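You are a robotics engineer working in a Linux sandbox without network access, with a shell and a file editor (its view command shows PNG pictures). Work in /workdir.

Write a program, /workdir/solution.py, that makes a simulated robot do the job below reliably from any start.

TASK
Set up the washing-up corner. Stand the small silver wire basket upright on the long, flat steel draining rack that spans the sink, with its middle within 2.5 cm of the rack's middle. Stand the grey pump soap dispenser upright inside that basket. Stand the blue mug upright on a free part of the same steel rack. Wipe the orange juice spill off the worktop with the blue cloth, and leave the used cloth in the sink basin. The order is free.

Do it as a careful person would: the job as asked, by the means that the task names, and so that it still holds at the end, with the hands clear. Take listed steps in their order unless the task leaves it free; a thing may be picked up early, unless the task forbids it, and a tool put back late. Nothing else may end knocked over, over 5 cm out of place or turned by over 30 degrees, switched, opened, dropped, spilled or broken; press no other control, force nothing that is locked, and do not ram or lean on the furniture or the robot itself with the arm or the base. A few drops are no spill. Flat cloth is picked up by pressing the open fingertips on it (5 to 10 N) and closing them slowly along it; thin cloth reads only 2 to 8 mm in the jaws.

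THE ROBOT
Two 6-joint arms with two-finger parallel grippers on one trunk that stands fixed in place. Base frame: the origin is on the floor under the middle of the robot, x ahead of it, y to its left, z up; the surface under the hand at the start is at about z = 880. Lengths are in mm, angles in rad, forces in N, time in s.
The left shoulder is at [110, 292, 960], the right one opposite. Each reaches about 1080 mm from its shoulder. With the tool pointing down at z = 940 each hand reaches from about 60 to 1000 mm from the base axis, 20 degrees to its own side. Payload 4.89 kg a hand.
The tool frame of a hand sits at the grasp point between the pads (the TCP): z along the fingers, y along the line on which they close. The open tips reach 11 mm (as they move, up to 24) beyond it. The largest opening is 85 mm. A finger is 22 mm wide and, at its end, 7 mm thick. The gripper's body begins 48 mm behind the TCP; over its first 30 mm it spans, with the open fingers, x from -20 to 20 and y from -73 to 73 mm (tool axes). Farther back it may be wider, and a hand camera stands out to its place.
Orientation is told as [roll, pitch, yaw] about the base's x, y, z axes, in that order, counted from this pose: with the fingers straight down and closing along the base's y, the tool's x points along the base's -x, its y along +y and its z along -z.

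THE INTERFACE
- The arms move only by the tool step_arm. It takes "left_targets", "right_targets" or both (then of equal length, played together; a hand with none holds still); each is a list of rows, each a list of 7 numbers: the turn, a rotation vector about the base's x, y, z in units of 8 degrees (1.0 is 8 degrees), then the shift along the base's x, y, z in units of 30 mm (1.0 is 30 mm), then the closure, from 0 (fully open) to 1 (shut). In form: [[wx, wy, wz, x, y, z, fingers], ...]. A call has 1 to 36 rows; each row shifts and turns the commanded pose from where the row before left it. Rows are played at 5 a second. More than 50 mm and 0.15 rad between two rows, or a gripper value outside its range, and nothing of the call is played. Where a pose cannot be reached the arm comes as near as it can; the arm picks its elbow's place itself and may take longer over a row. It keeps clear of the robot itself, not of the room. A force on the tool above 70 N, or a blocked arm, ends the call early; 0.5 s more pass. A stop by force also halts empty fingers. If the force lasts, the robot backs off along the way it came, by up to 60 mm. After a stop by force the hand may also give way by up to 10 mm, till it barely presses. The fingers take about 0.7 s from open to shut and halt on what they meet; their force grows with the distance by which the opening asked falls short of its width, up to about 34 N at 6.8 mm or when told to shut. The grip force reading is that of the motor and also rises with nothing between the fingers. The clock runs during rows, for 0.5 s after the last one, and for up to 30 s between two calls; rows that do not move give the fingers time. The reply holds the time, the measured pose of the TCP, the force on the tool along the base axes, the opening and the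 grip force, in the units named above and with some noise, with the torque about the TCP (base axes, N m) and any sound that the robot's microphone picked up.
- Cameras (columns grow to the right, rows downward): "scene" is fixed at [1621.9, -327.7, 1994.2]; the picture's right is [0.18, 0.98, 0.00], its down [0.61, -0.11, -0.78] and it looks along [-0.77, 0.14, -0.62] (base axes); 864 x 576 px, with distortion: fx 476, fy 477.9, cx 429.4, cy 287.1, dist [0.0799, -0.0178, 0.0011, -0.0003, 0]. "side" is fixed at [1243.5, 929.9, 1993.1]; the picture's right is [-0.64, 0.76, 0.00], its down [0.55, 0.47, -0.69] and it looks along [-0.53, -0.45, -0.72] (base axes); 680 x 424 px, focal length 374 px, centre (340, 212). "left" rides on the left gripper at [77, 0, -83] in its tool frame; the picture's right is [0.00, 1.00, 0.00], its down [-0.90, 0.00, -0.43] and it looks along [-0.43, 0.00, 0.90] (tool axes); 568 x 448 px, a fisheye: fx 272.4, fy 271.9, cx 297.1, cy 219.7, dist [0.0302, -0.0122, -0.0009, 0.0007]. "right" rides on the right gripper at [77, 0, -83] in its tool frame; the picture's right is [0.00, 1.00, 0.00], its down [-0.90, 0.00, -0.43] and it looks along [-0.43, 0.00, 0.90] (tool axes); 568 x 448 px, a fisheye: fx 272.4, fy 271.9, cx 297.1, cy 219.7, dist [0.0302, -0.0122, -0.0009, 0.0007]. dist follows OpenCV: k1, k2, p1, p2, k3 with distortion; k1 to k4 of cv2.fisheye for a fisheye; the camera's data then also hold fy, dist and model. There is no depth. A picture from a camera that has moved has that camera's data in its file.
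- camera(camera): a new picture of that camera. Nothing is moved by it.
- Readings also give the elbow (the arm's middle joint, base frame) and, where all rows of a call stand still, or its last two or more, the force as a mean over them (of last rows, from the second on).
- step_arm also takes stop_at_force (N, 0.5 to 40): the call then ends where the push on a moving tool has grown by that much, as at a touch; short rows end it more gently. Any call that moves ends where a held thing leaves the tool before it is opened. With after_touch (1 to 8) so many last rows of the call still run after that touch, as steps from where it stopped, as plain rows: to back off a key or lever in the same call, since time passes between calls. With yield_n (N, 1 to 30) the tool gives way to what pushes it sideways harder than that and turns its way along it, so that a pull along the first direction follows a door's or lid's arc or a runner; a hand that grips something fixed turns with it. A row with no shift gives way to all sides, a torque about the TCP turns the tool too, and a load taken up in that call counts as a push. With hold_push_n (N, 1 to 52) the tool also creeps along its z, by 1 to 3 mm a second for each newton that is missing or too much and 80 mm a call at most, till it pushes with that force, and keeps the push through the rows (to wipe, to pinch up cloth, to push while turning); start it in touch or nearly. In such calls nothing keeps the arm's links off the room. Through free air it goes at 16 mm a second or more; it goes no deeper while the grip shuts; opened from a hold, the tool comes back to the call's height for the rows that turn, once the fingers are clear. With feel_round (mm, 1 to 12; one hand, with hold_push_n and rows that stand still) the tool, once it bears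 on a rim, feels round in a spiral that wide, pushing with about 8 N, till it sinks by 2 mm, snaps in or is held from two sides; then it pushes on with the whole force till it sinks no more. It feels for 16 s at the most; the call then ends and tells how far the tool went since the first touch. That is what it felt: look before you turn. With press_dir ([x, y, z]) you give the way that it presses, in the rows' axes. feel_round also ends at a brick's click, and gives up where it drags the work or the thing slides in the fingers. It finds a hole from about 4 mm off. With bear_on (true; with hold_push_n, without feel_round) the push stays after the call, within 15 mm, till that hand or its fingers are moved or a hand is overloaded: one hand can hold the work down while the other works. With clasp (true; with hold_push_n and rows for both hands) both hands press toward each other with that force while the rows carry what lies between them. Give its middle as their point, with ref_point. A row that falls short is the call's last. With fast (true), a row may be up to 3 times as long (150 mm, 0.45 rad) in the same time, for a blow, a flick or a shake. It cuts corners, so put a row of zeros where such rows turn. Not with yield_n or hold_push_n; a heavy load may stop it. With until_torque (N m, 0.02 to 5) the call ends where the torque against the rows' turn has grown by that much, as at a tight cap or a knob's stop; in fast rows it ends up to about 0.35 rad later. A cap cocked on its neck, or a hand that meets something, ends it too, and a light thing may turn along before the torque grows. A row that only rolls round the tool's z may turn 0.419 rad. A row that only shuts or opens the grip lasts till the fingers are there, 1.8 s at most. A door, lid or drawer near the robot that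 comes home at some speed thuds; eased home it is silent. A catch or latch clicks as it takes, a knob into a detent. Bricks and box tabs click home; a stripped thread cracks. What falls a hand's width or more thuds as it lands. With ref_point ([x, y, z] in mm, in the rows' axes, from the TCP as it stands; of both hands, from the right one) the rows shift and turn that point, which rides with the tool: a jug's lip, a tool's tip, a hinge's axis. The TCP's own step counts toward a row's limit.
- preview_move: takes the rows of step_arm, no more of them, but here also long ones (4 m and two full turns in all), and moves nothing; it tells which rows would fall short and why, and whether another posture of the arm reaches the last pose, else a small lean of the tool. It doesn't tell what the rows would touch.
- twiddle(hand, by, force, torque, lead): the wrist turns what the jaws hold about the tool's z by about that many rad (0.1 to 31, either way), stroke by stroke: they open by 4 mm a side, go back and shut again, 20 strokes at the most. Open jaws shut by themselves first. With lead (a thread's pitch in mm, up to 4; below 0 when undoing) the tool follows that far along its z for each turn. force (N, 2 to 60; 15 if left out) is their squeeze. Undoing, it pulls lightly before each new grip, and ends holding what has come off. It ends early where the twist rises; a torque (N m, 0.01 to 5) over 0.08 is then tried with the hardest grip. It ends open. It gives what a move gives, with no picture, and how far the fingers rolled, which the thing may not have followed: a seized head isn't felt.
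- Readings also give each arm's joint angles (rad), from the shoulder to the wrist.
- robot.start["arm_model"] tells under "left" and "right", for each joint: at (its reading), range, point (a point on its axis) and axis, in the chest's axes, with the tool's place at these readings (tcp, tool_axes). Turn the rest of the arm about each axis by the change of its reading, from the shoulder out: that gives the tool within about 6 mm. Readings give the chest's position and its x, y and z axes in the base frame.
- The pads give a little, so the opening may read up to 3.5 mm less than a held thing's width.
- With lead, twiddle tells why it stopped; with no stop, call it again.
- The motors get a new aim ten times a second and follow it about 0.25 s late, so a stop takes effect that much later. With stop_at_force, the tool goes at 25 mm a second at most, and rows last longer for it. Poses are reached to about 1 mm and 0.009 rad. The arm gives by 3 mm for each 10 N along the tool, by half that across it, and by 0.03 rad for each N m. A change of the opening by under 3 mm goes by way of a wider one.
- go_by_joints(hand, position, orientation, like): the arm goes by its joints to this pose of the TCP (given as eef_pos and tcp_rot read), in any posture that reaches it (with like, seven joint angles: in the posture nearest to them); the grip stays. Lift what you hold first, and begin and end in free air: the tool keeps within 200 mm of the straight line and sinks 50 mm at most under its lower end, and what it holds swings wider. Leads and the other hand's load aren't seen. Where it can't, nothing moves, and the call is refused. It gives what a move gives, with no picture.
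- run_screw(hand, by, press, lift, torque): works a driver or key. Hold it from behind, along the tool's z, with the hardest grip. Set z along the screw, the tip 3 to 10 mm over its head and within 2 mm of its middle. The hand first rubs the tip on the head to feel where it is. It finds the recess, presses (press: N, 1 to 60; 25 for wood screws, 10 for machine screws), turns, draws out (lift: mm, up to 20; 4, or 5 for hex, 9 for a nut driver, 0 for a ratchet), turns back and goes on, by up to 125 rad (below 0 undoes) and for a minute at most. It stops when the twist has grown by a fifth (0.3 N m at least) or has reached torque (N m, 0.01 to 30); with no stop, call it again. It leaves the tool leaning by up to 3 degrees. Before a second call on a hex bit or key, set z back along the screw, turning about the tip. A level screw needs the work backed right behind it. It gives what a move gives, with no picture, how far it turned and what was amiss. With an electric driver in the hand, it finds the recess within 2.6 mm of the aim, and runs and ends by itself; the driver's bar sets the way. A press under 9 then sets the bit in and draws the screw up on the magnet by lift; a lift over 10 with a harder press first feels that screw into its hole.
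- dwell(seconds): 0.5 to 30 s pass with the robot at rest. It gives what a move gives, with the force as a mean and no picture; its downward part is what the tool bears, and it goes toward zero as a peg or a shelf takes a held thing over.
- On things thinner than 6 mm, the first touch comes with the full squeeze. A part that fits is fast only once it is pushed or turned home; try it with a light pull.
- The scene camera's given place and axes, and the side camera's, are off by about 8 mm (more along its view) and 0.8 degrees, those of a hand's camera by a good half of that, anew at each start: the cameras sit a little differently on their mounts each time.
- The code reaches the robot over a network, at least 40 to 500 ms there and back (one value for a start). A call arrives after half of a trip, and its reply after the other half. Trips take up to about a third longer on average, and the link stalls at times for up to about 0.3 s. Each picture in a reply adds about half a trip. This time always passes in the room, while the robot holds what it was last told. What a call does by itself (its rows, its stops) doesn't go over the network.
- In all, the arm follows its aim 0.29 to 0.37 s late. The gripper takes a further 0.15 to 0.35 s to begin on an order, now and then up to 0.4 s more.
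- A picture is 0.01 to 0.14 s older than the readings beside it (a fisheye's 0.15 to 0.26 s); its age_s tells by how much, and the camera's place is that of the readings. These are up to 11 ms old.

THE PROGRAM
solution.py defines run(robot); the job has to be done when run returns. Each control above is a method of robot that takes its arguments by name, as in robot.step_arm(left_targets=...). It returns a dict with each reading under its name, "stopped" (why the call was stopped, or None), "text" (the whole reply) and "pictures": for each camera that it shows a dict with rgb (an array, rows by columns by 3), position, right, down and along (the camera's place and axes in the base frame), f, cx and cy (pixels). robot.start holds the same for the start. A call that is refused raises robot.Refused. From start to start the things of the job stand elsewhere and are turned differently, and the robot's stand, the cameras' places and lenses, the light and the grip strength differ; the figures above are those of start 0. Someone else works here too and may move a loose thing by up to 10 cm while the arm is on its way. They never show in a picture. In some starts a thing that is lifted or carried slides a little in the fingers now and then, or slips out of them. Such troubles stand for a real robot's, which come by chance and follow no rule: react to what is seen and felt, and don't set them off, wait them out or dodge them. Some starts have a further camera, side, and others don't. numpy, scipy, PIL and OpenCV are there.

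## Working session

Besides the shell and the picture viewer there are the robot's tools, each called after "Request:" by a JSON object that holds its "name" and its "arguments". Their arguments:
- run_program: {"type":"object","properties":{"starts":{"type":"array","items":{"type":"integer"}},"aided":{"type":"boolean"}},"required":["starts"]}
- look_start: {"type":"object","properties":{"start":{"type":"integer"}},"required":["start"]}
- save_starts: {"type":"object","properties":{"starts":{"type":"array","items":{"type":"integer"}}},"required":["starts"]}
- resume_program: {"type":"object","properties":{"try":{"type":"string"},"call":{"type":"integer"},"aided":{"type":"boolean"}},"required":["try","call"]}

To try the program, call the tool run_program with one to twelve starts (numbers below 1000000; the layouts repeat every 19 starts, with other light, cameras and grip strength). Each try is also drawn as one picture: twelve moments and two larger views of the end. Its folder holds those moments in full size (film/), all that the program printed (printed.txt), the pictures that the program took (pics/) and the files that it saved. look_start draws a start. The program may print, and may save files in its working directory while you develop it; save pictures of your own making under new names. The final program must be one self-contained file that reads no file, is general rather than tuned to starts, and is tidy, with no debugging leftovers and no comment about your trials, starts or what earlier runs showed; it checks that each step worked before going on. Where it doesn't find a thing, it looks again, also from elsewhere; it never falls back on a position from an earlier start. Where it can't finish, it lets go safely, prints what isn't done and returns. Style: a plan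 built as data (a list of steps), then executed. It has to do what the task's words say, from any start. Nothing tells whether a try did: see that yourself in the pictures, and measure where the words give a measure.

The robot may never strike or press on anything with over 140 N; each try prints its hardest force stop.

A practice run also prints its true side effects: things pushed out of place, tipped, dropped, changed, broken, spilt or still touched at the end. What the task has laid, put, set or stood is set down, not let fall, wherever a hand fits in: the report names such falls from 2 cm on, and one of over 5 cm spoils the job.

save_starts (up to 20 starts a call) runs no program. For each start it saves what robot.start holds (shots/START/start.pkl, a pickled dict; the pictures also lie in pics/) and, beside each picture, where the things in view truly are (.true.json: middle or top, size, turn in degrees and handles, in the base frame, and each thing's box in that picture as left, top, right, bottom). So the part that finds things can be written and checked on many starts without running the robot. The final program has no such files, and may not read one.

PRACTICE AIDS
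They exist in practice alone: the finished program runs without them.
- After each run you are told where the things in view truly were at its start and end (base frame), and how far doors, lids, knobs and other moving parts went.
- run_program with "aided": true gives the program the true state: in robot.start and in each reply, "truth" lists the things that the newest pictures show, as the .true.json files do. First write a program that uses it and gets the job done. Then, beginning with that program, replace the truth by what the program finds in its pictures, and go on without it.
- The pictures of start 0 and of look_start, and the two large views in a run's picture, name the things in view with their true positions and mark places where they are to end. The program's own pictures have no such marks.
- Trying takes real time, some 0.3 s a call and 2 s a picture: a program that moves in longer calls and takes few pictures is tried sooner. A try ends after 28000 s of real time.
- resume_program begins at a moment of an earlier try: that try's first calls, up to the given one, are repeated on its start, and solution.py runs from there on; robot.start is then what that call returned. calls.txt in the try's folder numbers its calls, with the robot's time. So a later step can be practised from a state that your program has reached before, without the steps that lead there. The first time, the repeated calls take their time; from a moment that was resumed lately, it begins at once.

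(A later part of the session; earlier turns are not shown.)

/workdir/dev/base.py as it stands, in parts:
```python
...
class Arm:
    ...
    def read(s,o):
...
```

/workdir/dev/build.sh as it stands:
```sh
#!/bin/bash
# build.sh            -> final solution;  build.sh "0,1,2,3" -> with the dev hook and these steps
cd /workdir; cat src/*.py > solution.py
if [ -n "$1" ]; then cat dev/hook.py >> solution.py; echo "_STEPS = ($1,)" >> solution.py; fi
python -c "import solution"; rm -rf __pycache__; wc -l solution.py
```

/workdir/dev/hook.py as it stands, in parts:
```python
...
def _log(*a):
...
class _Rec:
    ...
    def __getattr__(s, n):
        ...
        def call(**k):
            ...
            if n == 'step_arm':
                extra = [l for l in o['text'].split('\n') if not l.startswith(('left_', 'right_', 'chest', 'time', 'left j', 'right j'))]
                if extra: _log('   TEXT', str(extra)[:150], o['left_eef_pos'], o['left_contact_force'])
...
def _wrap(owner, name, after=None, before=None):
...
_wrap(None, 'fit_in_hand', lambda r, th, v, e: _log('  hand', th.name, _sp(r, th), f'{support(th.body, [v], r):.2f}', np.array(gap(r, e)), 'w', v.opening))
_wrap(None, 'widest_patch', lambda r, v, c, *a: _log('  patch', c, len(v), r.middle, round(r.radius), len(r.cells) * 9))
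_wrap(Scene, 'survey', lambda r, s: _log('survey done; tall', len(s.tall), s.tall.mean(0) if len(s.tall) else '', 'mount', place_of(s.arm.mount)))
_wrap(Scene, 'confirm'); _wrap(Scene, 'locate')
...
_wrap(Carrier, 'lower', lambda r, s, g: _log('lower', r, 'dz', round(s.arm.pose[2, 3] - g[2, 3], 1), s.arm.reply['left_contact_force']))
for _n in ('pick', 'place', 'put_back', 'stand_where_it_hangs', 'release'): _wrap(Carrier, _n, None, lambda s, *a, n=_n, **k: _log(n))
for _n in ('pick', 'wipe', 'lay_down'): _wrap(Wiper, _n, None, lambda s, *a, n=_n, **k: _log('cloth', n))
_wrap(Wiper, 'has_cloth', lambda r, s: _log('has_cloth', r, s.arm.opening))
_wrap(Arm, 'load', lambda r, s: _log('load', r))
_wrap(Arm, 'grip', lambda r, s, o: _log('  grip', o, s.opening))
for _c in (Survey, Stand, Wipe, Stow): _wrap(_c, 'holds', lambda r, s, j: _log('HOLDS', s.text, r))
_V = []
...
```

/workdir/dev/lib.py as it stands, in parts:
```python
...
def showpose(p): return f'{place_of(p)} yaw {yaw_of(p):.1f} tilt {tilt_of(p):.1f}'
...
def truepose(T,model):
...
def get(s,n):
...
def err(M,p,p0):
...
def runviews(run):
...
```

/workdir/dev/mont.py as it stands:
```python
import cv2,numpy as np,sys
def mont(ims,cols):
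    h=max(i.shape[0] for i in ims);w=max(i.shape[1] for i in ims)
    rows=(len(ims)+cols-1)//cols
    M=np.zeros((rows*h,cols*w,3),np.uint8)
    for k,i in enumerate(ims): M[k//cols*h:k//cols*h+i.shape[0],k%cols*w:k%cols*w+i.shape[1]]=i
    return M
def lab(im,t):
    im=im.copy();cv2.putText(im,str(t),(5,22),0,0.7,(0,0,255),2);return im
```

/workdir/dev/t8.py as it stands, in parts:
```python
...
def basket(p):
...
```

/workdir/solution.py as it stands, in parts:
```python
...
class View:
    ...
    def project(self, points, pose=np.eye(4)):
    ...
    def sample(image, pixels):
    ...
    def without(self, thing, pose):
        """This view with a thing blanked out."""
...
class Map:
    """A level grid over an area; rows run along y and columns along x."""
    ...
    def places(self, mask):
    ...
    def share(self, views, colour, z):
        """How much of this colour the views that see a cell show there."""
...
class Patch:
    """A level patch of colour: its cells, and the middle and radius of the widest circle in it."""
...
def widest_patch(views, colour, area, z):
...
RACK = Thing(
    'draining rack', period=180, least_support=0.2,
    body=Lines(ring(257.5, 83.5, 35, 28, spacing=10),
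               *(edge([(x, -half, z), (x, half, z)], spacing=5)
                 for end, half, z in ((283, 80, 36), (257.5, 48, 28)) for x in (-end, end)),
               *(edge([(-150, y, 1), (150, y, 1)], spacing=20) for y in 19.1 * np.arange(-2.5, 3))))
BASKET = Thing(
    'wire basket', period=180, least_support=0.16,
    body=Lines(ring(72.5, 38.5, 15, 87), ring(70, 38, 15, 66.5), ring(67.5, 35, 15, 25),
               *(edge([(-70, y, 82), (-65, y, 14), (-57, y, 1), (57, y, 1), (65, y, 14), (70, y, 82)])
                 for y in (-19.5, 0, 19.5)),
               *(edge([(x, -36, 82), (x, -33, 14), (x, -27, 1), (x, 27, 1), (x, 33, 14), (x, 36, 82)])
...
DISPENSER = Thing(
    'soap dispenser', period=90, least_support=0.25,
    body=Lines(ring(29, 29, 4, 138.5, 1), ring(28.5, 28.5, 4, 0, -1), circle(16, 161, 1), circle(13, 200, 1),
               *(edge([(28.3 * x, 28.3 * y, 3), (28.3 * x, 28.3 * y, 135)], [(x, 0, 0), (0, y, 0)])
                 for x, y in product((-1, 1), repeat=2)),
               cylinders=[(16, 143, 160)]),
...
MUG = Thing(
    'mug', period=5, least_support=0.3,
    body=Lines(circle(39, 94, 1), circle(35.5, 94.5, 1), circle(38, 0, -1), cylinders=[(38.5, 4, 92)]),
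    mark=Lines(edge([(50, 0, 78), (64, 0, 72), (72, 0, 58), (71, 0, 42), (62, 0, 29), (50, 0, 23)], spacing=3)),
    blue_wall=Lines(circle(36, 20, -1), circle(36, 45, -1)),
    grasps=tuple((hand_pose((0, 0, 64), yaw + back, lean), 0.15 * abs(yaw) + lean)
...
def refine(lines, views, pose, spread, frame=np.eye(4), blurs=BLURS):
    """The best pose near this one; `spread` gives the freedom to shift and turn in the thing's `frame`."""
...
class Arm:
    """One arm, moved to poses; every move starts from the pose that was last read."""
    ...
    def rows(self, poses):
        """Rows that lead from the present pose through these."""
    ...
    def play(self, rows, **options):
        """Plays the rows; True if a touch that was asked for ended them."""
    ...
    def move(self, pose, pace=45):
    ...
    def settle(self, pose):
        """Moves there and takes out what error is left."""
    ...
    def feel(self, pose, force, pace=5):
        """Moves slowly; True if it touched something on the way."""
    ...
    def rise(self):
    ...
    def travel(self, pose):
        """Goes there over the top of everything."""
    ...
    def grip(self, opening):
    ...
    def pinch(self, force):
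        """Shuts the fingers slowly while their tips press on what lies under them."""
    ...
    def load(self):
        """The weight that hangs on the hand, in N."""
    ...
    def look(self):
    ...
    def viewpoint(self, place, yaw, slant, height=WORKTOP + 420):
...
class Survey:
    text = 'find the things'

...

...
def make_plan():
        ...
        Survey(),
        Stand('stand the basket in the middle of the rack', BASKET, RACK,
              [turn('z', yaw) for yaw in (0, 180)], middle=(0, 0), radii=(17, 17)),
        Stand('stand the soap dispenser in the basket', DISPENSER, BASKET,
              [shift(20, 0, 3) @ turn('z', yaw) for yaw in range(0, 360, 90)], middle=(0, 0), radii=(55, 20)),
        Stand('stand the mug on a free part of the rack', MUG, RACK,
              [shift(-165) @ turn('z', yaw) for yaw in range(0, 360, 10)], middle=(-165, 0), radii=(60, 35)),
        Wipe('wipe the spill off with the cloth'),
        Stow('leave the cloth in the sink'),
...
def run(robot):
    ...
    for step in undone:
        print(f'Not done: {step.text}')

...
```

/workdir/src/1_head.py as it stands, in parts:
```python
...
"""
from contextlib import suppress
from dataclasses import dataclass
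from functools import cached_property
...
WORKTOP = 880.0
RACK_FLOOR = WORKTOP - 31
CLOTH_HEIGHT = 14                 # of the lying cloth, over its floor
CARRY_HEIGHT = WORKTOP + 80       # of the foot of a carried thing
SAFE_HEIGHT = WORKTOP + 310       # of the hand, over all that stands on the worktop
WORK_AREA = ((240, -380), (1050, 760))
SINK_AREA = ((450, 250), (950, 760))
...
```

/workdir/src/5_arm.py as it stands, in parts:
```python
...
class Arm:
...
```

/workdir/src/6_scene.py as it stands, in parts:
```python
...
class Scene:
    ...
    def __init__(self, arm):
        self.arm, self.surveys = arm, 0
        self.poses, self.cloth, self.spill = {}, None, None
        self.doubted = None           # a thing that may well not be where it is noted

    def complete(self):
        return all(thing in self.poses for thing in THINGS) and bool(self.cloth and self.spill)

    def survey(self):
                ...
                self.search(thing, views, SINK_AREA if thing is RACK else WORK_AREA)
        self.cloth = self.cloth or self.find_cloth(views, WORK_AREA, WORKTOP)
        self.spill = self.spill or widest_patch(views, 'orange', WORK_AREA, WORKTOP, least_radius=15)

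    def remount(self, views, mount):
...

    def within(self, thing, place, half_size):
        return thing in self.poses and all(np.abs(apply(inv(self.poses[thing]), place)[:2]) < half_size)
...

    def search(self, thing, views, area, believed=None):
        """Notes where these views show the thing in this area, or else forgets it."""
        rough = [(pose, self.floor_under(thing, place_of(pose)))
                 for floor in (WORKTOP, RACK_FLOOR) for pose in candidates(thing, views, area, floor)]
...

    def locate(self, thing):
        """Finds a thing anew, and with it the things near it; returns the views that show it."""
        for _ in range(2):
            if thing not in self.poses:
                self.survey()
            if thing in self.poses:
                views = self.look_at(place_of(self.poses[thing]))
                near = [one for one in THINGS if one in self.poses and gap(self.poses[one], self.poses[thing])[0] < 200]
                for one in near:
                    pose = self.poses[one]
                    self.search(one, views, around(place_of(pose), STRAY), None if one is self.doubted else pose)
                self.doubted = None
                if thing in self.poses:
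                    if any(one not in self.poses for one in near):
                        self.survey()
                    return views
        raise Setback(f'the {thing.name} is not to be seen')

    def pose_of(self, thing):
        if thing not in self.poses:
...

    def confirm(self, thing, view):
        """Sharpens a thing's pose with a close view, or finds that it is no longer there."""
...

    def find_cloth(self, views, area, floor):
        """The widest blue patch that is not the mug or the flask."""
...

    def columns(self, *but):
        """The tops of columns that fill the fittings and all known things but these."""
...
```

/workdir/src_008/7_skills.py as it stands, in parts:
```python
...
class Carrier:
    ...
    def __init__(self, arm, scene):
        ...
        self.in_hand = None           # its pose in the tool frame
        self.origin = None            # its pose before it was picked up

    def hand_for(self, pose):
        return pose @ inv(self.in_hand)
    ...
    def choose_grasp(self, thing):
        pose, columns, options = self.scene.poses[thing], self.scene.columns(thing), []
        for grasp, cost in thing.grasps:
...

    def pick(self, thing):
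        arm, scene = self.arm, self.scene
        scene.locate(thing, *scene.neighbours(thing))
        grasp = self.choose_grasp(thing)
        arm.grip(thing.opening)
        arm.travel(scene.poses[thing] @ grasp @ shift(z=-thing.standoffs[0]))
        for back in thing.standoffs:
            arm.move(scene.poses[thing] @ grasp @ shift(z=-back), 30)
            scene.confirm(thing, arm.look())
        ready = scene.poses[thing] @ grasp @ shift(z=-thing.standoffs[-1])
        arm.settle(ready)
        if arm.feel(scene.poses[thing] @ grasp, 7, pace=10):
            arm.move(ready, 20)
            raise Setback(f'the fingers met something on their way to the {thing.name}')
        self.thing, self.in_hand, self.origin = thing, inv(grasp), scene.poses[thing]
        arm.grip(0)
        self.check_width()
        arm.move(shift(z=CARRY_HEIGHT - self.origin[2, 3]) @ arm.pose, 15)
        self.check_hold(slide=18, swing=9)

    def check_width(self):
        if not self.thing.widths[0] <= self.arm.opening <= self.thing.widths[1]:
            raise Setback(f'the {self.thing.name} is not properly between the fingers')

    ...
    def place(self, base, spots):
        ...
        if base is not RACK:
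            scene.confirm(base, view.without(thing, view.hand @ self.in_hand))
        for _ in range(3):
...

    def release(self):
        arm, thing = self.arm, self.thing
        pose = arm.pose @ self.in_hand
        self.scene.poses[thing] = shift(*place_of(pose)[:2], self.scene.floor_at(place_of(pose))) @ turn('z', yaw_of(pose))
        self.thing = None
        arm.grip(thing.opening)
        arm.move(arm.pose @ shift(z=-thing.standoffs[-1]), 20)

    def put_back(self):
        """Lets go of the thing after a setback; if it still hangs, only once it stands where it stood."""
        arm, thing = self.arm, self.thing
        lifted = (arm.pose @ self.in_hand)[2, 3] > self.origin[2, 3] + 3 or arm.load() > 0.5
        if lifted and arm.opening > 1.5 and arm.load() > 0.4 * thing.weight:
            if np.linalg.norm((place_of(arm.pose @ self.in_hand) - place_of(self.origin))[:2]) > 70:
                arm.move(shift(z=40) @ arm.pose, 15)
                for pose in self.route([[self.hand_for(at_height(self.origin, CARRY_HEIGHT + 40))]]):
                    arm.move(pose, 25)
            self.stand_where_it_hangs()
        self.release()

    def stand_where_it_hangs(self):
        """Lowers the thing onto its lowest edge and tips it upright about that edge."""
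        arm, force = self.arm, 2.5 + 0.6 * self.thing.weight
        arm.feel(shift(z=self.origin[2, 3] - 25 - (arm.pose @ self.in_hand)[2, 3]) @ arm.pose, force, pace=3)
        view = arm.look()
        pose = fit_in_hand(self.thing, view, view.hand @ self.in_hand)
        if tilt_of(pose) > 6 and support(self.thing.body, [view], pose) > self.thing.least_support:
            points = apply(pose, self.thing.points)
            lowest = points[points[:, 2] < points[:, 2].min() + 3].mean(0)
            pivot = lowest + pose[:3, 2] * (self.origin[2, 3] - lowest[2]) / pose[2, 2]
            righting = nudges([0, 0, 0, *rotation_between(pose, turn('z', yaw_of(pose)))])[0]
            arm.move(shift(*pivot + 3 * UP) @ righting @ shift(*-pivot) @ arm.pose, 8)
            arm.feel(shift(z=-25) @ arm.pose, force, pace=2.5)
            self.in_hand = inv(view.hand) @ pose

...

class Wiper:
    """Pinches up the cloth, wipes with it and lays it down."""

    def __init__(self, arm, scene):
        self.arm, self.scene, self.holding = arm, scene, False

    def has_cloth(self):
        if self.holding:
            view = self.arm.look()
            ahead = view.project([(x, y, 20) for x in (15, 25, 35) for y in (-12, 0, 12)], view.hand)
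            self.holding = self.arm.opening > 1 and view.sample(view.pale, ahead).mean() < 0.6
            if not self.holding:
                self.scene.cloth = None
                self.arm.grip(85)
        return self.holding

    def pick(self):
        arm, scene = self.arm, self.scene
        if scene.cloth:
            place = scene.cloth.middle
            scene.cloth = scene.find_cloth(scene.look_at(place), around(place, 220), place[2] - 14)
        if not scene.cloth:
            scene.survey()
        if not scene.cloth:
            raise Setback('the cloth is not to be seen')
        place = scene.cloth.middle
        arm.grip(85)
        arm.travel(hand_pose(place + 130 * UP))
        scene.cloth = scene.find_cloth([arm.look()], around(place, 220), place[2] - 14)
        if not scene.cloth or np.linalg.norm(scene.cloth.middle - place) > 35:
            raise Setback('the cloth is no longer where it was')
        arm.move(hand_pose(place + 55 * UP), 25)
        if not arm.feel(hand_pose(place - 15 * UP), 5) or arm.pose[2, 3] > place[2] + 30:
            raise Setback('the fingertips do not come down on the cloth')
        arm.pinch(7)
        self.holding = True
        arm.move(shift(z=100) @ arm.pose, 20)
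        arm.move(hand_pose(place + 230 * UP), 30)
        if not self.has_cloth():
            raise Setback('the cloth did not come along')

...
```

```bash
cd /workdir; python - <<'EOF'
def sub(f, a, b):
    s=open(f).read(); assert s.count(a)==1,(f,a,s.count(a)); open(f,'w').write(s.replace(a,b))
f='src/1_head.py'
sub(f,'from contextlib import suppress\n','')
sub(f,'RACK_FLOOR = WORKTOP - 31\n','RACK_FLOOR = WORKTOP - 31\nBASIN_FLOOR = WORKTOP - 197\n')
f='src/6_scene.py'
sub(f,"        self.poses, self.cloth, self.spill = {}, None, None\n","        self.poses, self.patches = {}, {'cloth': None, 'spill': None}\n")
sub(f,"bool(self.cloth and self.spill)","all(self.patches.values())")
sub(f,"""        self.cloth = self.cloth or self.find_cloth(views, WORK_AREA, WORKTOP)
        self.spill = self.spill or widest_patch(views, 'orange', WORK_AREA, WORKTOP, least_radius=15)
""","""        if not self.patches['cloth']:
            self.search_cloth(views, WORK_AREA, WORKTOP + CLOTH_HEIGHT)
        if not self.patches['spill']:
            self.patches['spill'] = widest_patch(views, 'orange', WORK_AREA, WORKTOP, least_radius=15)
""")
s=open(f).read()
a=s.index('    def within'); b=s.index('    def search(')
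s=s[:a]+'''    def within(self, thing, place, half_size, middle=(0, 0)):
        """Whether a place lies in a rectangle that is given in a thing's frame."""
        return thing in self.poses and all(np.abs(apply(inv(self.poses[thing]), place)[:2] - middle) < half_size)

    def floor_under(self, place, thing=None):
        """The height at which a thing comes to rest at this place."""
        if self.within(RACK, place, (245, 300), middle=(0, 385)):
            return BASIN_FLOOR
        floor = RACK_FLOOR if thing is RACK or self.within(RACK, place, (245, 75)) else WORKTOP
        return floor + 5 * (thing is DISPENSER and self.within(BASKET, place, (60, 25)))

'''+s[b:]
s=s.replace("self.floor_under(thing, place_of(pose))","self.floor_under(place_of(pose), thing)")
a=s.index('    def pose_of'); b=s.index('    def confirm')
s=s[:a]+'''    def pose(self, thing):
        if thing not in self.poses:
            self.survey()
        if thing not in self.poses:
            raise Setback(f'the {thing.name} is not to be seen')
        return self.poses[thing]

    def patch(self, name):
        if not self.patches[name]:
            self.survey()
        if not self.patches[name]:
            raise Setback(f'the {name} is not to be seen')
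        return self.patches[name]

'''+s[b:]
a=s.index('    def find_cloth'); b=s.index('    def columns')
s=s[:a]+'''    def search_cloth(self, views, area, z):
        """Notes and returns the widest blue patch that is not the mug or the flask, or None."""
        for thing, points in ((MUG, MUG.points), (RACK, FLASK)):
            if thing in self.poses:
                views = [view.without(points, self.poses[thing]) for view in views]
        self.patches['cloth'] = widest_patch(views, 'blue', area, z, least_radius=22)
        return self.patches['cloth']

'''+s[b:]
a=s.index('    def locate'); b=s.index('    def pose(')
s=s[:a]+'''    def locate(self, thing):
        """Finds a thing anew, and with it the things near it; returns the views that show it."""
        for _ in range(2):
            middle = self.pose(thing)
            views = self.look_at(place_of(middle))
            near = {one: self.poses[one] for one in THINGS if one in self.poses and gap(self.poses[one], middle)[0] < 200}
            for one, pose in near.items():
                self.search(one, views, around(place_of(pose), STRAY), None if one is self.doubted else pose)
            self.doubted = None
            if thing in self.poses:
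                if any(one not in self.poses for one in near):
                    self.survey()
                return views
        raise Setback(f'the {thing.name} is not to be seen from close by')

'''+s[b:]
open(f,'w').write(s)

f='src/7_skills.py'
s=open(f).read()
a=s.index('    def pick(self, thing):'); b=s.index('    def check_width')
s=s[:a]+'''    def pick(self, thing):
        """Takes hold of a thing that has just been located, looking again on the way, and lifts it."""
        arm, scene = self.arm, self.scene
        grasp = self.choose_grasp(thing)

        def standoff(back):
            return scene.poses[thing] @ grasp @ shift(z=-back)

        arm.grip(thing.opening)
        arm.travel(at_height(standoff(thing.standoffs[0]), SAFE_HEIGHT))
        for back in thing.standoffs:
            arm.approach(standoff(back))
            scene.confirm(thing, arm.look())
        arm.settle(standoff(thing.standoffs[-1]))
        arm.approach(standoff(0))
        self.thing, self.in_hand, self.origin = thing, inv(grasp), scene.poses[thing]
        self.homes.setdefault(thing, self.origin)
        arm.grip(0)
        self.check_width()
        arm.move(shift(z=CARRY_HEIGHT - self.origin[2, 3]) @ arm.pose, 15)
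        self.check_hold(slide=18, swing=9)

'''+s[b:]
s=s.replace('''        self.origin = None            # its pose before it was picked up
''','''        self.origin = None            # its pose before it was picked up
        self.homes = {}               # where each thing was picked up first
''')
s=s.replace("pose, columns, options = self.scene.poses[thing], self.scene.columns(thing), []","pose, columns, options = self.scene.pose(thing), self.scene.columns(thing), []")
s=s.replace("view.without(thing, view.hand @ self.in_hand)","view.without(thing.points, view.hand @ self.in_hand)")
a=s.index('    def release'); b=s.index('    def stand_where_it_hangs')
s=s[:a]+'''    def release(self):
        arm, thing = self.arm, self.thing
        pose = arm.pose @ self.in_hand
        floor = self.scene.floor_under(place_of(pose), thing)
        self.scene.poses[thing] = shift(*place_of(pose)[:2], floor) @ turn('z', yaw_of(pose))
        self.thing = None
        arm.grip(thing.opening)
        arm.move(arm.pose @ shift(z=-thing.standoffs[-2]), 20)

    def put_back(self):
        """Lets go of any thing in the fingers; if it hangs, only once it stands where it stood."""
        arm, thing = self.arm, self.thing
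        if thing is None:
            return
        lifted = (arm.pose @ self.in_hand)[2, 3] > self.origin[2, 3] + 3 or arm.load() > 0.5
        if lifted and arm.opening > 1.5 and arm.load() > 0.4 * thing.weight:
            if np.linalg.norm((place_of(arm.pose @ self.in_hand) - place_of(self.origin))[:2]) > 70:
                arm.move(shift(z=40) @ arm.pose, 15)
                for pose in self.route([[self.hand_for(at_height(self.origin, CARRY_HEIGHT + 40))]]):
                    arm.move(pose, 25)
            self.stand_where_it_hangs()
        self.scene.doubted = thing
        self.release()

    def empty_basket(self):
        """Takes the dispenser back to where it first stood if it is in the basket."""
        scene = self.scene
        if DISPENSER in self.homes and scene.within(BASKET, place_of(scene.pose(DISPENSER)), (60, 25)):
            self.pick(DISPENSER)
            self.origin = self.homes[DISPENSER]
            self.put_back()
            scene.locate(BASKET)

'''+s[b:]
a=s.index('class Wiper:')
s=s[:a]+'''class Wiper:
    """Pinches up the cloth, wipes with it and lays it down."""

    def __init__(self, arm, scene):
        self.arm, self.scene = arm, scene
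        self.origin = None            # where the cloth lay, as long as it is held

    @property
    def holding(self):
        return self.origin is not None

    def check_hold(self):
        view = self.arm.look()
        ahead = view.project([(x, y, 20) for x in (15, 25, 35) for y in (-12, 0, 12)], view.hand)
        if self.arm.opening < 1 or view.sample(view.pale, ahead).mean() > 0.6:
            self.release()
            raise Setback('the cloth is not in the fingers')

    def release(self):
        place = place_of(self.arm.pose)
        self.scene.patches['cloth'] = Patch(np.r_[place[:2], self.scene.floor_under(place) + CLOTH_HEIGHT])
        self.origin = None
        self.arm.grip(70)

    def pick(self):
        arm, scene = self.arm, self.scene
        place = scene.patch('cloth').middle
        scene.search_cloth(scene.look_at(place), around(place, 220), place[2])
        place = scene.patch('cloth').middle
        arm.grip(85)
        arm.travel(hand_pose((*place[:2], SAFE_HEIGHT)))
        for height in (130, 55):
            arm.approach(hand_pose(place + height * UP))
            if Map(around(place, 25), 5.0).share([arm.look()], 'blue', place[2]).mean() < 0.8:
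                raise Setback('the cloth is no longer where it was')
        if not arm.feel(hand_pose(place - 15 * UP), 5) or arm.pose[2, 3] > place[2] + 40:
            raise Setback('the fingertips do not come down on the cloth')
        arm.pinch(7)
        self.origin = place - CLOTH_HEIGHT * UP
        arm.move(shift(z=100) @ arm.pose, 20)
        arm.move(hand_pose((*place[:2], WORKTOP + 245)), 30)
        self.check_hold()

    def carry(self, pose):
        """Takes the cloth there, picking it up first if need be."""
        if not self.holding:
            self.pick()
        self.arm.move(at_height(self.arm.pose, max(self.arm.pose[2, 3], pose[2, 3])), 30)
        self.arm.move(at_height(pose, self.arm.pose[2, 3]), 35)
        self.check_hold()

    def wipe(self, cells):
        """Rubs the cloth to and fro over these places on the worktop."""
        arm, (low, high) = self.arm, (cells.min(0), cells.max(0))
        lanes = np.linspace(low[0], high[0], 2 * int((high[0] - low[0]) / 30 + 1) + 1)[1::2]
        ends = (low[1] - 25, high[1] + 15)
        corners = [(x, y) for x in lanes for y in (*ends, ends[0])]
        self.carry(hand_pose((*corners[0], WORKTOP + 240)))
        arm.move(hand_pose((*corners[0], WORKTOP + 70)), 25)
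        if not arm.feel(hand_pose((*corners[0], WORKTOP + 10)), 4):
            raise Setback('the cloth does not meet the worktop')
        arm.play(arm.rows([arm.pose] * 2), hold_push_n=6)
        for corner in corners[1:]:
            arm.play(arm.rows(between(arm.pose, hand_pose((*corner, arm.pose[2, 3])), 12)), hold_push_n=6)
        arm.move(at_height(arm.pose, WORKTOP + 270), 30)

    def lay_down(self, place):
        """Lowers the cloth till it lies at this place, and lets go."""
        arm = self.arm
        self.carry(hand_pose((*place[:2], SAFE_HEIGHT), lean=-8))
        arm.move(at_height(arm.pose, WORKTOP + 70), 30)
        if not arm.feel(at_height(arm.pose, place[2]), 4) or arm.pose[2, 3] > place[2] + 90:
            raise Setback('the cloth does not come to lie where it should')
        self.release()
        arm.move(shift(z=120) @ arm.pose, 20)
        arm.rise()

    def put_back(self):
        if self.holding:
            self.lay_down(self.origin)
'''
open(f,'w').write(s)
EOF
cat > src/8_plan.py <<'EOF'


# ---------------------------------------------------------------- the plan

class Job:
    def __init__(self, robot):
        self.arm, self.idle_arm = Arm(robot, 'left'), Arm(robot, 'right')
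        self.scene = Scene(self.arm)
        self.carrier, self.wiper = Carrier(self.arm, self.scene), Wiper(self.arm, self.scene)


@dataclass
class Step:
    """A part of the job: `do` works towards it, and `holds` looks whether it is reached."""
    text: str
    attempts = 5
    done = False

    def carry_out(self, job):
        for _ in range(self.attempts):
            try:
                job.carrier.put_back()
                self.do(job)
                self.done = self.holds(job)
            except Setback as setback:
                print(f'{self.text}: {setback}')
            if self.done:
                return


class Survey(Step):
    def do(self, job):
        job.idle_arm.travel(hand_pose((330, -680, WORKTOP + 400)))
        job.arm.grip(85)
        job.scene.survey()
        job.scene.locate(RACK)

    def holds(self, job):
        return job.scene.complete()


@dataclass
class Stand(Step):
    thing: Thing
    base: Thing
    spots: list                   # poses on the base to choose from
    middle: tuple                 # of the oval on the base in which it has to end
    radii: tuple

    def do(self, job):
        job.wiper.put_back()
        job.scene.pose(self.base)
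        if not self.holds(job):
            if self.thing is BASKET:
                job.carrier.empty_basket()
            job.carrier.pick(self.thing)
            job.carrier.place(self.base, self.spots)

    def holds(self, job):
        return self.shows_in(job.scene.locate(self.thing), job.scene.poses)

    def shows_in(self, views, poses):
        if self.thing not in poses or self.base not in poses:
            return False
        pose = refine(self.thing.body, views, poses[self.thing], (2, 2, 3, 2, 2, 1), shift(z=50))
        x, y, z = apply(inv(poses[self.base]), place_of(pose))
        return tilt_of(pose) < 8 and abs(z) < 14 and np.linalg.norm(np.subtract((x, y), self.middle) / self.radii) < 1


class Wipe(Step):
    left = None                   # the places where juice was seen after wiping

    def do(self, job):
        job.wiper.wipe(job.scene.patch('spill').cells if self.left is None else self.left)

    def holds(self, job):
        spill = job.scene.patch('spill')
        grid = Map((spill.cells.min(0) - 35, spill.cells.max(0) + 35), 2.0)
        for side in (270, -270):
            job.arm.travel(hand_pose((spill.middle[0], spill.middle[1] + side, SAFE_HEIGHT)))
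            view = job.arm.look()
            orange, pale = (grid.share([view], colour, WORKTOP) > 0.5 for colour in ('orange', 'pale'))
            if orange.sum() * grid.cell ** 2 > 40:
                self.left = grid.places(orange)
                return False
            if pale.mean() > 0.9:
                return True
        return False


@dataclass
class Stow(Step):
    place: tuple                  # in the rack's frame

    def do(self, job):
        job.wiper.lay_down(apply(job.scene.pose(RACK), self.place))

    def holds(self, job):
        place = job.scene.patch('cloth').middle
        job.arm.travel(job.arm.viewpoint(place, 0, 0))
        cloth = job.scene.search_cloth([job.arm.look()], around(place, 120), place[2])
        return cloth is not None and job.scene.floor_under(cloth.middle) == BASIN_FLOOR


@dataclass
class Review(Step):
    steps: list
    attempts = 2

    def do(self, job):
        for step in self.steps:
            if not step.done:
                step.carry_out(job)

    def holds(self, job):
        views = job.scene.locate(RACK)
        for step in self.steps:
            step.done = step.shows_in(views, job.scene.poses)
        return all(step.done for step in self.steps)


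class Withdraw(Step):
    def do(self, job):
        job.wiper.put_back()
        job.arm.rise()

    def holds(self, job):
        return job.arm.pose[2, 3] > SAFE_HEIGHT - 20


def make_plan():
    on_the_rack = [
        Stand('stand the basket in the middle of the rack', BASKET, RACK,
              [turn('z', yaw) for yaw in (0, 180)], middle=(0, 0), radii=(17, 17)),
        Stand('stand the soap dispenser in the basket', DISPENSER, BASKET,
              [shift(20, 0, 5) @ turn('z', yaw) for yaw in range(0, 360, 90)], middle=(0, 0), radii=(55, 20)),
        Stand('stand the mug on a free part of the rack', MUG, RACK,
              [shift(-165) @ turn('z', yaw) for yaw in range(0, 360, 10)], middle=(-165, 0), radii=(60, 35)),
    ]
    return [
        Survey('find the things'),
        *on_the_rack,
        Wipe('wipe the spill off with the cloth'),
        Stow('leave the cloth in the sink basin', (-95, 280, BASIN_FLOOR - RACK_FLOOR)),
        Review('see that all still stands on the rack', on_the_rack),
        Withdraw('leave the hands empty and clear'),
    ]


def run(robot):
    job, plan = Job(robot), make_plan()
    for step in plan:
        step.carry_out(job)
    for step in plan:
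        if not step.done:
            print(f'Not done: {step.text}')
EOF
python - <<'EOF'
f='/workdir/dev/hook.py'
s=open(f).read()
s=s.replace("""if not l.startswith(('left_', 'right_', 'chest', 'time', 'left j', 'right j'))]""","""if not l.startswith(('left_', 'right_', 'chest', 'time', 'left j', 'right j')) and 'so far' not in l]""")
s=s.replace("""lambda r, v, c, *a: _log('  patch', c, len(v), r.middle, round(r.radius), len(r.cells) * 9))""","""lambda r, v, c, *a, **k: _log('  patch', c, len(v), r and (r.middle, len(r.cells) * 9)))""")
s=s.replace("""_log('survey done; tall', len(s.tall), s.tall.mean(0) if len(s.tall) else '', 'mount', place_of(s.arm.mount))""","""_log('survey done; mount', place_of(s.arm.mount))""")
s=s.replace("""'place', 'put_back', 'stand_where_it_hangs'""","""'place', 'stand_where_it_hangs'""")
s=s.replace("""_wrap(Wiper, 'has_cloth', lambda r, s: _log('has_cloth', r, s.arm.opening))""","""_wrap(Wiper, 'check_hold', lambda r, s: _log('has_cloth', s.arm.opening))
_wrap(Carrier, 'put_back', None, lambda s: s.thing and _log('put_back'))
_wrap(Arm, 'approach')""")
s=s.replace("(Survey, Stand, Wipe, Stow)","(Survey, Stand, Wipe, Stow, Review, Withdraw)")
open(f,'w').write(s)
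EOF
dev/build.sh 0,1,2,3,4,5,6,7; grep -h "TEXT" runs/008_start0/log.txt | cut -c1-250 | head -20; python -m pyflakes solution.py 2>&1 | head
```

```text
1324 solution.py
[53 v11 t107 r261]    TEXT ["stopped in row 10 (left hand): the force on the tool changed by as much as was asked; the commanded pose now lies on the row's line, as far along as [683.2, 582.1, 920.8] [0.8, -0.3, 0.8]
[94 v20 t178 r415]    TEXT ["stopped in row 8 (left hand): the force on the tool changed by as much as was asked; the commanded pose now lies on the row's line, as far along as  [693.8, 548.5, 973.2] [0.3, 0.3, -2.4]
[137 v28 t246 r548]    TEXT ["stopped in row 9 (left hand): the force on the tool changed by as much as was asked; the commanded pose now lies on the row's line, as far along as  [521.0, 546.7, 913.7] [-0.7, 0.6, -2.4]
[164 v33 t289 r650]    TEXT ["stopped in row 15 (left hand): the force on the tool changed by as much as was asked; the commanded pose now lies on the row's line, as far along as [457.0, -192.6, 893.5] [-0.4, -0.6, 2.3]
[172 v35 t313 r989]    TEXT ["stopped in row 10 (left hand): the force on the tool changed by as much as was asked; the commanded pose now lies on the row's line, as far along as [359.7, 246.1, 914.0] [-0.6, -0.6, 0.6]
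[192 v37 t362 r1654]    TEXT ["stopped in row 13 (left hand): the force on the tool changed by as much as was asked; the commanded pose now lies on the row's line, as far along as [587.6, 827.5, 717.4] [-0.4, -0.1, 1.6]
python3.13: No module named pyflakes
```

```bash
cd /workdir; sed -i 's/Map(around(place, 25), 5.0)/Map(around(place, 18), 4.0)/' src/7_skills.py; dev/build.sh 0,1,2,3,4,5,6,7; cd dev; cat > b2.py <<'EOF'
from lib import *
class A: pass
for r in ('008_start18','007_start15'):
    V=runviews(r);s=Scene(A());t=time.time()
    for th in THINGS:
        s.search(th,V[:6],SINK_AREA if th is RACK else WORK_AREA)
        print(th.name,err(th,s.poses.get(th),truepose(V[5].truth,th)),round(time.time()-t,1))
    print(s.search_cloth(V[:6],WORK_AREA,894).middle, len(s.columns(MUG)))
    s.arm.reaches=lambda *a:True
    c=Carrier(s.arm,s)
    for th in THINGS[1:]:
        t=time.time();g=c.choose_grasp(th);print(showpose(s.poses[th]@g),clearance(hand_balls(th.opening),[s.poses[th]@g],s.columns(th)),time.time()-t)
print(make_plan()[0])
EOF
OMP_NUM_THREADS=1 python b2.py
```

```text
1324 solution.py
draining rack [-4.9 0.  0. ] 0 7.8
wire basket [-1.8 -0.7 0. ] 0 14.6
soap dispenser [ 0. -0.1 0. ] -0 17.9
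mug [ 0.6 -2.1 0. ] 4 19.8
[ 567. -188.  894.] 647
[474.7 167.4 952. ] yaw -90.0 tilt 180.0 79.65204935675135 0.02604961395263672
[470.    9.9 997. ] yaw 89.7 tilt 135.0 72.54896415793637 0.00965571403503418
[866.6 282.8 944. ] yaw -56.0 tilt 165.0 38.548134236244344 0.15355205535888672
draining rack [0.3 0.2 0. ] 0 8.1
wire basket [-0.8 0.7 0. ] 0 15.4
soap dispenser [0.2 0.1 0. ] 0 19.0
mug [-0.5 -1.9 0. ] 5 20.9
[ 459. -188.  894.] 647
[369.7 142.9 952. ] yaw -89.6 tilt 180.0 56.46342056675182 0.030295372009277344
[370.2  10.1 997. ] yaw 90.1 tilt 135.0 49.66819507755503 0.011742830276489258
[769.5 319.1 944. ] yaw -73.0 tilt 180.0 42.79026154456391 0.1881275177001953
Survey(text='find the things')
```

Request:
{"name": "run_program", "arguments": {"starts": [14,17,35,37,20,34,21,22,28,31,32,30], "aided": true}}

```text
start 14: the program ran to its end; ended at 409 s after 218 calls; force stops 0; side effects: none; picture: runs/009_start14/film.png
truly, at the start (base frame, mm): wire sponge basket top [410.0, 76.0, 884.0], turned -90.0 degrees; wire draining rack top [687.0, 495.0, 849.0], turned -90.0 degrees; soap dispenser middle [370.0, -30.0, 959.0], turned -90.0 degrees; mug middle [809.0, 341.0, 927.0], turned -8.0 degrees; dish cloth middle [449.0, -234.0, 896.0], its own corners [[412.0, -189.0, 881.0], [379.0, -265.0, 881.0], [521.0, -283.0, 881.0], [525.0, -113.0, 892.0]], 29% lying open; sink top [590.0, 830.0, 683.0], turned -90.0 degrees; soap pump middle [366.0, -30.0, 1073.0], slid to -0.0 (shut 0.0, open 12.0); pump collar middle [370.0, -30.0, 973.0], turned -90.0 degrees; bottle brush middle [553.0, 100.0, 912.0], turned -90.0 degrees; sponge middle [510.0, 300.0, 896.0]; side plate middle [690.0, 10.0, 890.0], turned -90.0 degrees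; dish brush middle [557.0, -230.0, 900.0], turned -91.0 degrees; scouring pad middle [645.0, 195.0, 885.0], turned -86.0 degrees; spray bottle trigger middle [879.0, 16.0, 1105.0], turned to -0.0 degrees (shut 0.0, open 20.0); yellow cover release button middle [844.0, 187.0, 1078.0], slid to -0.0 (shut 0.0, open 3.0); spray bottle middle [885.0, -20.0, 1015.0], turned -80.0 degrees
truly, at the end (base frame, mm): wire sponge basket top [723.0, 498.0, 854.0], turned 0.0 degrees; wire draining rack top [687.0, 495.0, 849.0], turned -90.0 degrees; soap dispenser middle [708.0, 498.0, 934.0], turned -1.0 degrees; mug middle [535.0, 486.0, 897.0], turned -37.0 degrees; dish cloth middle [579.0, 781.0, 701.0], its own corners [[536.0, 842.0, 685.0], [534.0, 781.0, 686.0], [606.0, 748.0, 687.0], [614.0, 782.0, 685.0]], 17% lying open; sink top [590.0, 830.0, 683.0], turned -90.0 degrees; soap pump middle [708.0, 494.0, 1048.0], slid to -0.0 (shut 0.0, open 12.0); pump collar middle [708.0, 498.0, 948.0], turned -1.0 degrees; outer shelf hook middle [837.0, 658.0, 1036.0], slid to 0.0 (shut 0.0, open -15.0); inner shelf hook middle [837.0, 698.0, 1036.0], slid to 0.0 (shut 0.0, open -40.0); steel flask middle [867.0, 580.0, 1021.0], turned -89.0 degrees; green spout cover middle [830.0, 796.0, 1057.0], turned to 175.9 degrees (shut 0.0, open 176.0); spout seal middle [878.0, 693.0, 1027.0], turned -90.0 degrees; sealing ring middle [885.0, 691.0, 1024.0], turned -90.0 degrees; tap spout middle [774.0, 884.0, 1063.0], turned to 0.0 degrees (shut 0.0, open -50.0); flask lid with green cover middle [889.0, 795.0, 1044.0], turned -91.0 degrees
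truly, parts that move: soap pump slides from 0 (shut) to 12 (open) mm: -0 at the start, -0 to -0 on the way, -0 at the end; spray bottle trigger turns from 0 (shut) to 20 (open) degrees: -0 at the start, -0 to -0 on the way, -0 at the end; yellow cover release button slides from 0 (shut) to 3 (open) mm: -0 at the start, -0 to -0 on the way, -0 at the end; yellow spout cover turns from 0 (shut) to 176 (open) degrees: -0 at the start, -0 to -0 on the way, -0 at the end; outer shelf hook slides from 0 (shut) to -15 (open) mm: 0 at the start, 0 to 0 on the way, 0 at the end; inner shelf hook slides from 0 (shut) to -40 (open) mm: 0 at the start, 0 to 0 on the way, 0 at the end; bottle holder slides from 0 (shut) to 350 (open) mm: 0.1 at the start, 0.1 to 0.1 on the way, 0.1 at the end; green spout cover turns from 0 (shut) to 176 (open) degrees: 175.9 at the start, 175.9 to 175.9 on the way, 175.9 at the end

start 17: the program ran to its end; ended at 420 s after 214 calls; force stops 0; side effects: none; picture: runs/009_start17/film.png
truly, at the start (base frame, mm): wire sponge basket top [288.0, 124.0, 884.0], turned -90.0 degrees; wire draining rack top [687.0, 545.0, 849.0], turned -90.0 degrees; soap dispenser middle [370.0, 20.0, 959.0], turned -90.0 degrees; mug middle [772.0, 391.0, 927.0], turned -9.0 degrees; dish cloth middle [449.0, -184.0, 896.0], its own corners [[412.0, -139.0, 881.0], [379.0, -215.0, 881.0], [521.0, -233.0, 881.0], [525.0, -63.0, 892.0]], 29% lying open; sink top [590.0, 880.0, 683.0], turned -90.0 degrees; soap pump middle [366.0, 20.0, 1073.0], slid to -0.0 (shut 0.0, open 12.0); pump collar middle [370.0, 20.0, 973.0], turned -90.0 degrees; sponge middle [510.0, 350.0, 896.0]; bottle brush middle [553.0, 150.0, 912.0], turned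 -90.0 degrees; steel flask middle [867.0, 630.0, 1021.0], turned -89.0 degrees; outer shelf hook middle [837.0, 708.0, 1036.0], slid to 0.0 (shut 0.0, open -15.0); dish brush middle [557.0, -180.0, 900.0], turned -91.0 degrees; scouring pad middle [645.0, 245.0, 885.0], turned -86.0 degrees; inner shelf hook middle [837.0, 748.0, 1036.0], slid to 0.0 (shut 0.0, open -40.0); side plate middle [690.0, 60.0, 890.0], turned -90.0 degrees
truly, at the end (base frame, mm): wire sponge basket top [721.0, 548.0, 854.0], turned 0.0 degrees; wire draining rack top [687.0, 545.0, 849.0], turned -90.0 degrees; soap dispenser middle [704.0, 549.0, 934.0], turned 0.0 degrees; mug middle [532.0, 535.0, 897.0], turned -40.0 degrees; dish cloth middle [572.0, 830.0, 702.0], its own corners [[502.0, 864.0, 685.0], [518.0, 813.0, 685.0], [611.0, 784.0, 683.0], [619.0, 840.0, 683.0]], 17% lying open; sink top [590.0, 880.0, 683.0], turned -90.0 degrees; soap pump middle [704.0, 545.0, 1048.0], slid to -0.0 (shut 0.0, open 12.0); pump collar middle [704.0, 549.0, 948.0], turned 0.0 degrees; outer shelf hook middle [837.0, 708.0, 1036.0], slid to 0.0 (shut 0.0, open -15.0); steel flask middle [867.0, 630.0, 1021.0], turned -89.0 degrees; inner shelf hook middle [837.0, 748.0, 1036.0], slid to 0.0 (shut 0.0, open -40.0); green spout cover middle [830.0, 846.0, 1057.0], turned to 175.9 degrees (shut 0.0, open 176.0); spout seal middle [878.0, 743.0, 1027.0], turned -90.0 degrees; sealing ring middle [885.0, 741.0, 1024.0], turned -90.0 degrees; tap spout middle [774.0, 934.0, 1063.0], turned to 0.0 degrees (shut 0.0, open -50.0); flask lid with green cover middle [889.0, 845.0, 1044.0], turned -91.0 degrees
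truly, parts that move: soap pump slides from 0 (shut) to 12 (open) mm: -0 at the start, -0 to -0 on the way, -0 at the end; outer shelf hook slides from 0 (shut) to -15 (open) mm: 0 at the start, 0 to 0 on the way, 0 at the end; inner shelf hook slides from 0 (shut) to -40 (open) mm: 0 at the start, 0 to 0 on the way, 0 at the end; yellow cover release button slides from 0 (shut) to 3 (open) mm: -0 at the start, -0 to -0 on the way, -0 at the end; yellow spout cover turns from 0 (shut) to 176 (open) degrees: -0 at the start, -0 to -0 on the way, -0 at the end; bottle holder slides from 0 (shut) to 350 (open) mm: 0.1 at the start, 0.1 to 0.1 on the way, 0.1 at the end; spray bottle trigger turns from 0 (shut) to 20 (open) degrees: -0 at the start, -0 to -0 on the way, -0 at the end; green spout cover turns from 0 (shut) to 176 (open) degrees: 175.9 at the start, 175.9 to 175.9 on the way, 175.9 at the end

start 35: the program ran to its end; ended at 441 s after 228 calls; force stops 0; side effects: none; picture: runs/009_start35/film.png
truly, at the start (base frame, mm): wire sponge basket top [457.0, 43.0, 884.0], turned -90.0 degrees; wire draining rack top [687.0, 545.0, 849.0], turned -90.0 degrees; soap dispenser middle [370.0, 20.0, 959.0], turned -90.0 degrees; mug middle [883.0, 384.0, 927.0], turned -88.0 degrees; dish cloth middle [449.0, -184.0, 896.0], its own corners [[412.0, -139.0, 881.0], [379.0, -215.0, 881.0], [521.0, -233.0, 881.0], [525.0, -63.0, 892.0]], 29% lying open; sink top [590.0, 880.0, 683.0], turned -90.0 degrees; soap pump middle [366.0, 20.0, 1073.0], slid to -0.0 (shut 0.0, open 12.0); pump collar middle [370.0, 20.0, 973.0], turned -90.0 degrees; bottle brush middle [553.0, 150.0, 912.0], turned -90.0 degrees; dish brush middle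 [557.0, -180.0, 900.0], turned -91.0 degrees; steel flask middle [867.0, 630.0, 1021.0], turned -89.0 degrees; side plate middle [690.0, 60.0, 890.0], turned -90.0 degrees; outer shelf hook middle [837.0, 708.0, 1036.0], slid to 0.0 (shut 0.0, open -15.0); inner shelf hook middle [837.0, 748.0, 1036.0], slid to 0.0 (shut 0.0, open -40.0); sponge middle [510.0, 350.0, 896.0]; spout seal middle [878.0, 743.0, 1027.0], turned -90.0 degrees
truly, at the end (base frame, mm): wire sponge basket top [722.0, 547.0, 854.0], turned 0.0 degrees; wire draining rack top [687.0, 545.0, 849.0], turned -90.0 degrees; soap dispenser middle [705.0, 547.0, 934.0], turned -1.0 degrees; mug middle [531.0, 532.0, 897.0], turned -53.0 degrees; dish cloth middle [577.0, 835.0, 701.0], its own corners [[518.0, 894.0, 685.0], [532.0, 837.0, 685.0], [620.0, 788.0, 683.0], [606.0, 840.0, 683.0]], 16% lying open; sink top [590.0, 880.0, 683.0], turned -90.0 degrees; soap pump middle [705.0, 543.0, 1048.0], slid to -0.0 (shut 0.0, open 12.0); pump collar middle [705.0, 547.0, 948.0], turned -1.0 degrees; outer shelf hook middle [837.0, 708.0, 1036.0], slid to 0.0 (shut 0.0, open -15.0); steel flask middle [867.0, 630.0, 1021.0], turned -89.0 degrees; inner shelf hook middle [837.0, 748.0, 1036.0], slid to 0.0 (shut 0.0, open -40.0); green spout cover middle [830.0, 846.0, 1057.0], turned to 175.9 degrees (shut 0.0, open 176.0); spout seal middle [878.0, 743.0, 1027.0], turned -90.0 degrees; sealing ring middle [885.0, 741.0, 1024.0], turned -90.0 degrees; tap spout middle [774.0, 934.0, 1063.0], turned to 0.0 degrees (shut 0.0, open -50.0); wire drying shelf top [905.0, 815.0, 1022.0], turned -90.0 degrees
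truly, parts that move: soap pump slides from 0 (shut) to 12 (open) mm: -0 at the start, -0 to -0 on the way, -0 at the end; outer shelf hook slides from 0 (shut) to -15 (open) mm: 0 at the start, 0 to 0 on the way, 0 at the end; inner shelf hook slides from 0 (shut) to -40 (open) mm: 0 at the start, 0 to 0 on the way, 0 at the end; green spout cover turns from 0 (shut) to 176 (open) degrees: 175.9 at the start, 175.9 to 175.9 on the way, 175.9 at the end; bottle holder slides from 0 (shut) to 350 (open) mm: 0.1 at the start, 0.1 to 0.1 on the way, 0.1 at the end; tap spout turns from 0 (shut) to -50 (open) degrees: 0 at the start, 0 to 0 on the way, 0 at the end; yellow cover release button slides from 0 (shut) to 3 (open) mm: -0 at the start, -0 to -0 on the way, -0 at the end; yellow spout cover turns from 0 (shut) to 176 (open) degrees: -0 at the start, -0 to -0 on the way, -0 at the end

start 37: the program ran to its end; ended at 506 s after 264 calls; force stops 0; side effects: none; picture: runs/009_start37/film.png
truly, at the start (base frame, mm): wire sponge basket top [440.0, 133.0, 884.0], turned -90.0 degrees; wire draining rack top [787.0, 545.0, 849.0], turned -90.0 degrees; soap dispenser middle [470.0, 20.0, 959.0], turned -90.0 degrees; mug middle [868.0, 266.0, 927.0], turned -84.0 degrees; dish cloth middle [549.0, -184.0, 896.0], its own corners [[512.0, -139.0, 881.0], [479.0, -215.0, 881.0], [621.0, -233.0, 881.0], [625.0, -63.0, 892.0]], 29% lying open; sink top [690.0, 880.0, 683.0], turned -90.0 degrees; soap pump middle [466.0, 20.0, 1073.0], slid to -0.0 (shut 0.0, open 12.0); pump collar middle [470.0, 20.0, 973.0], turned -90.0 degrees; sponge middle [610.0, 350.0, 896.0]; bottle brush middle [653.0, 150.0, 912.0], turned -90.0 degrees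; scouring pad middle [745.0, 245.0, 885.0], turned -86.0 degrees; dish brush middle [657.0, -180.0, 900.0], turned -91.0 degrees
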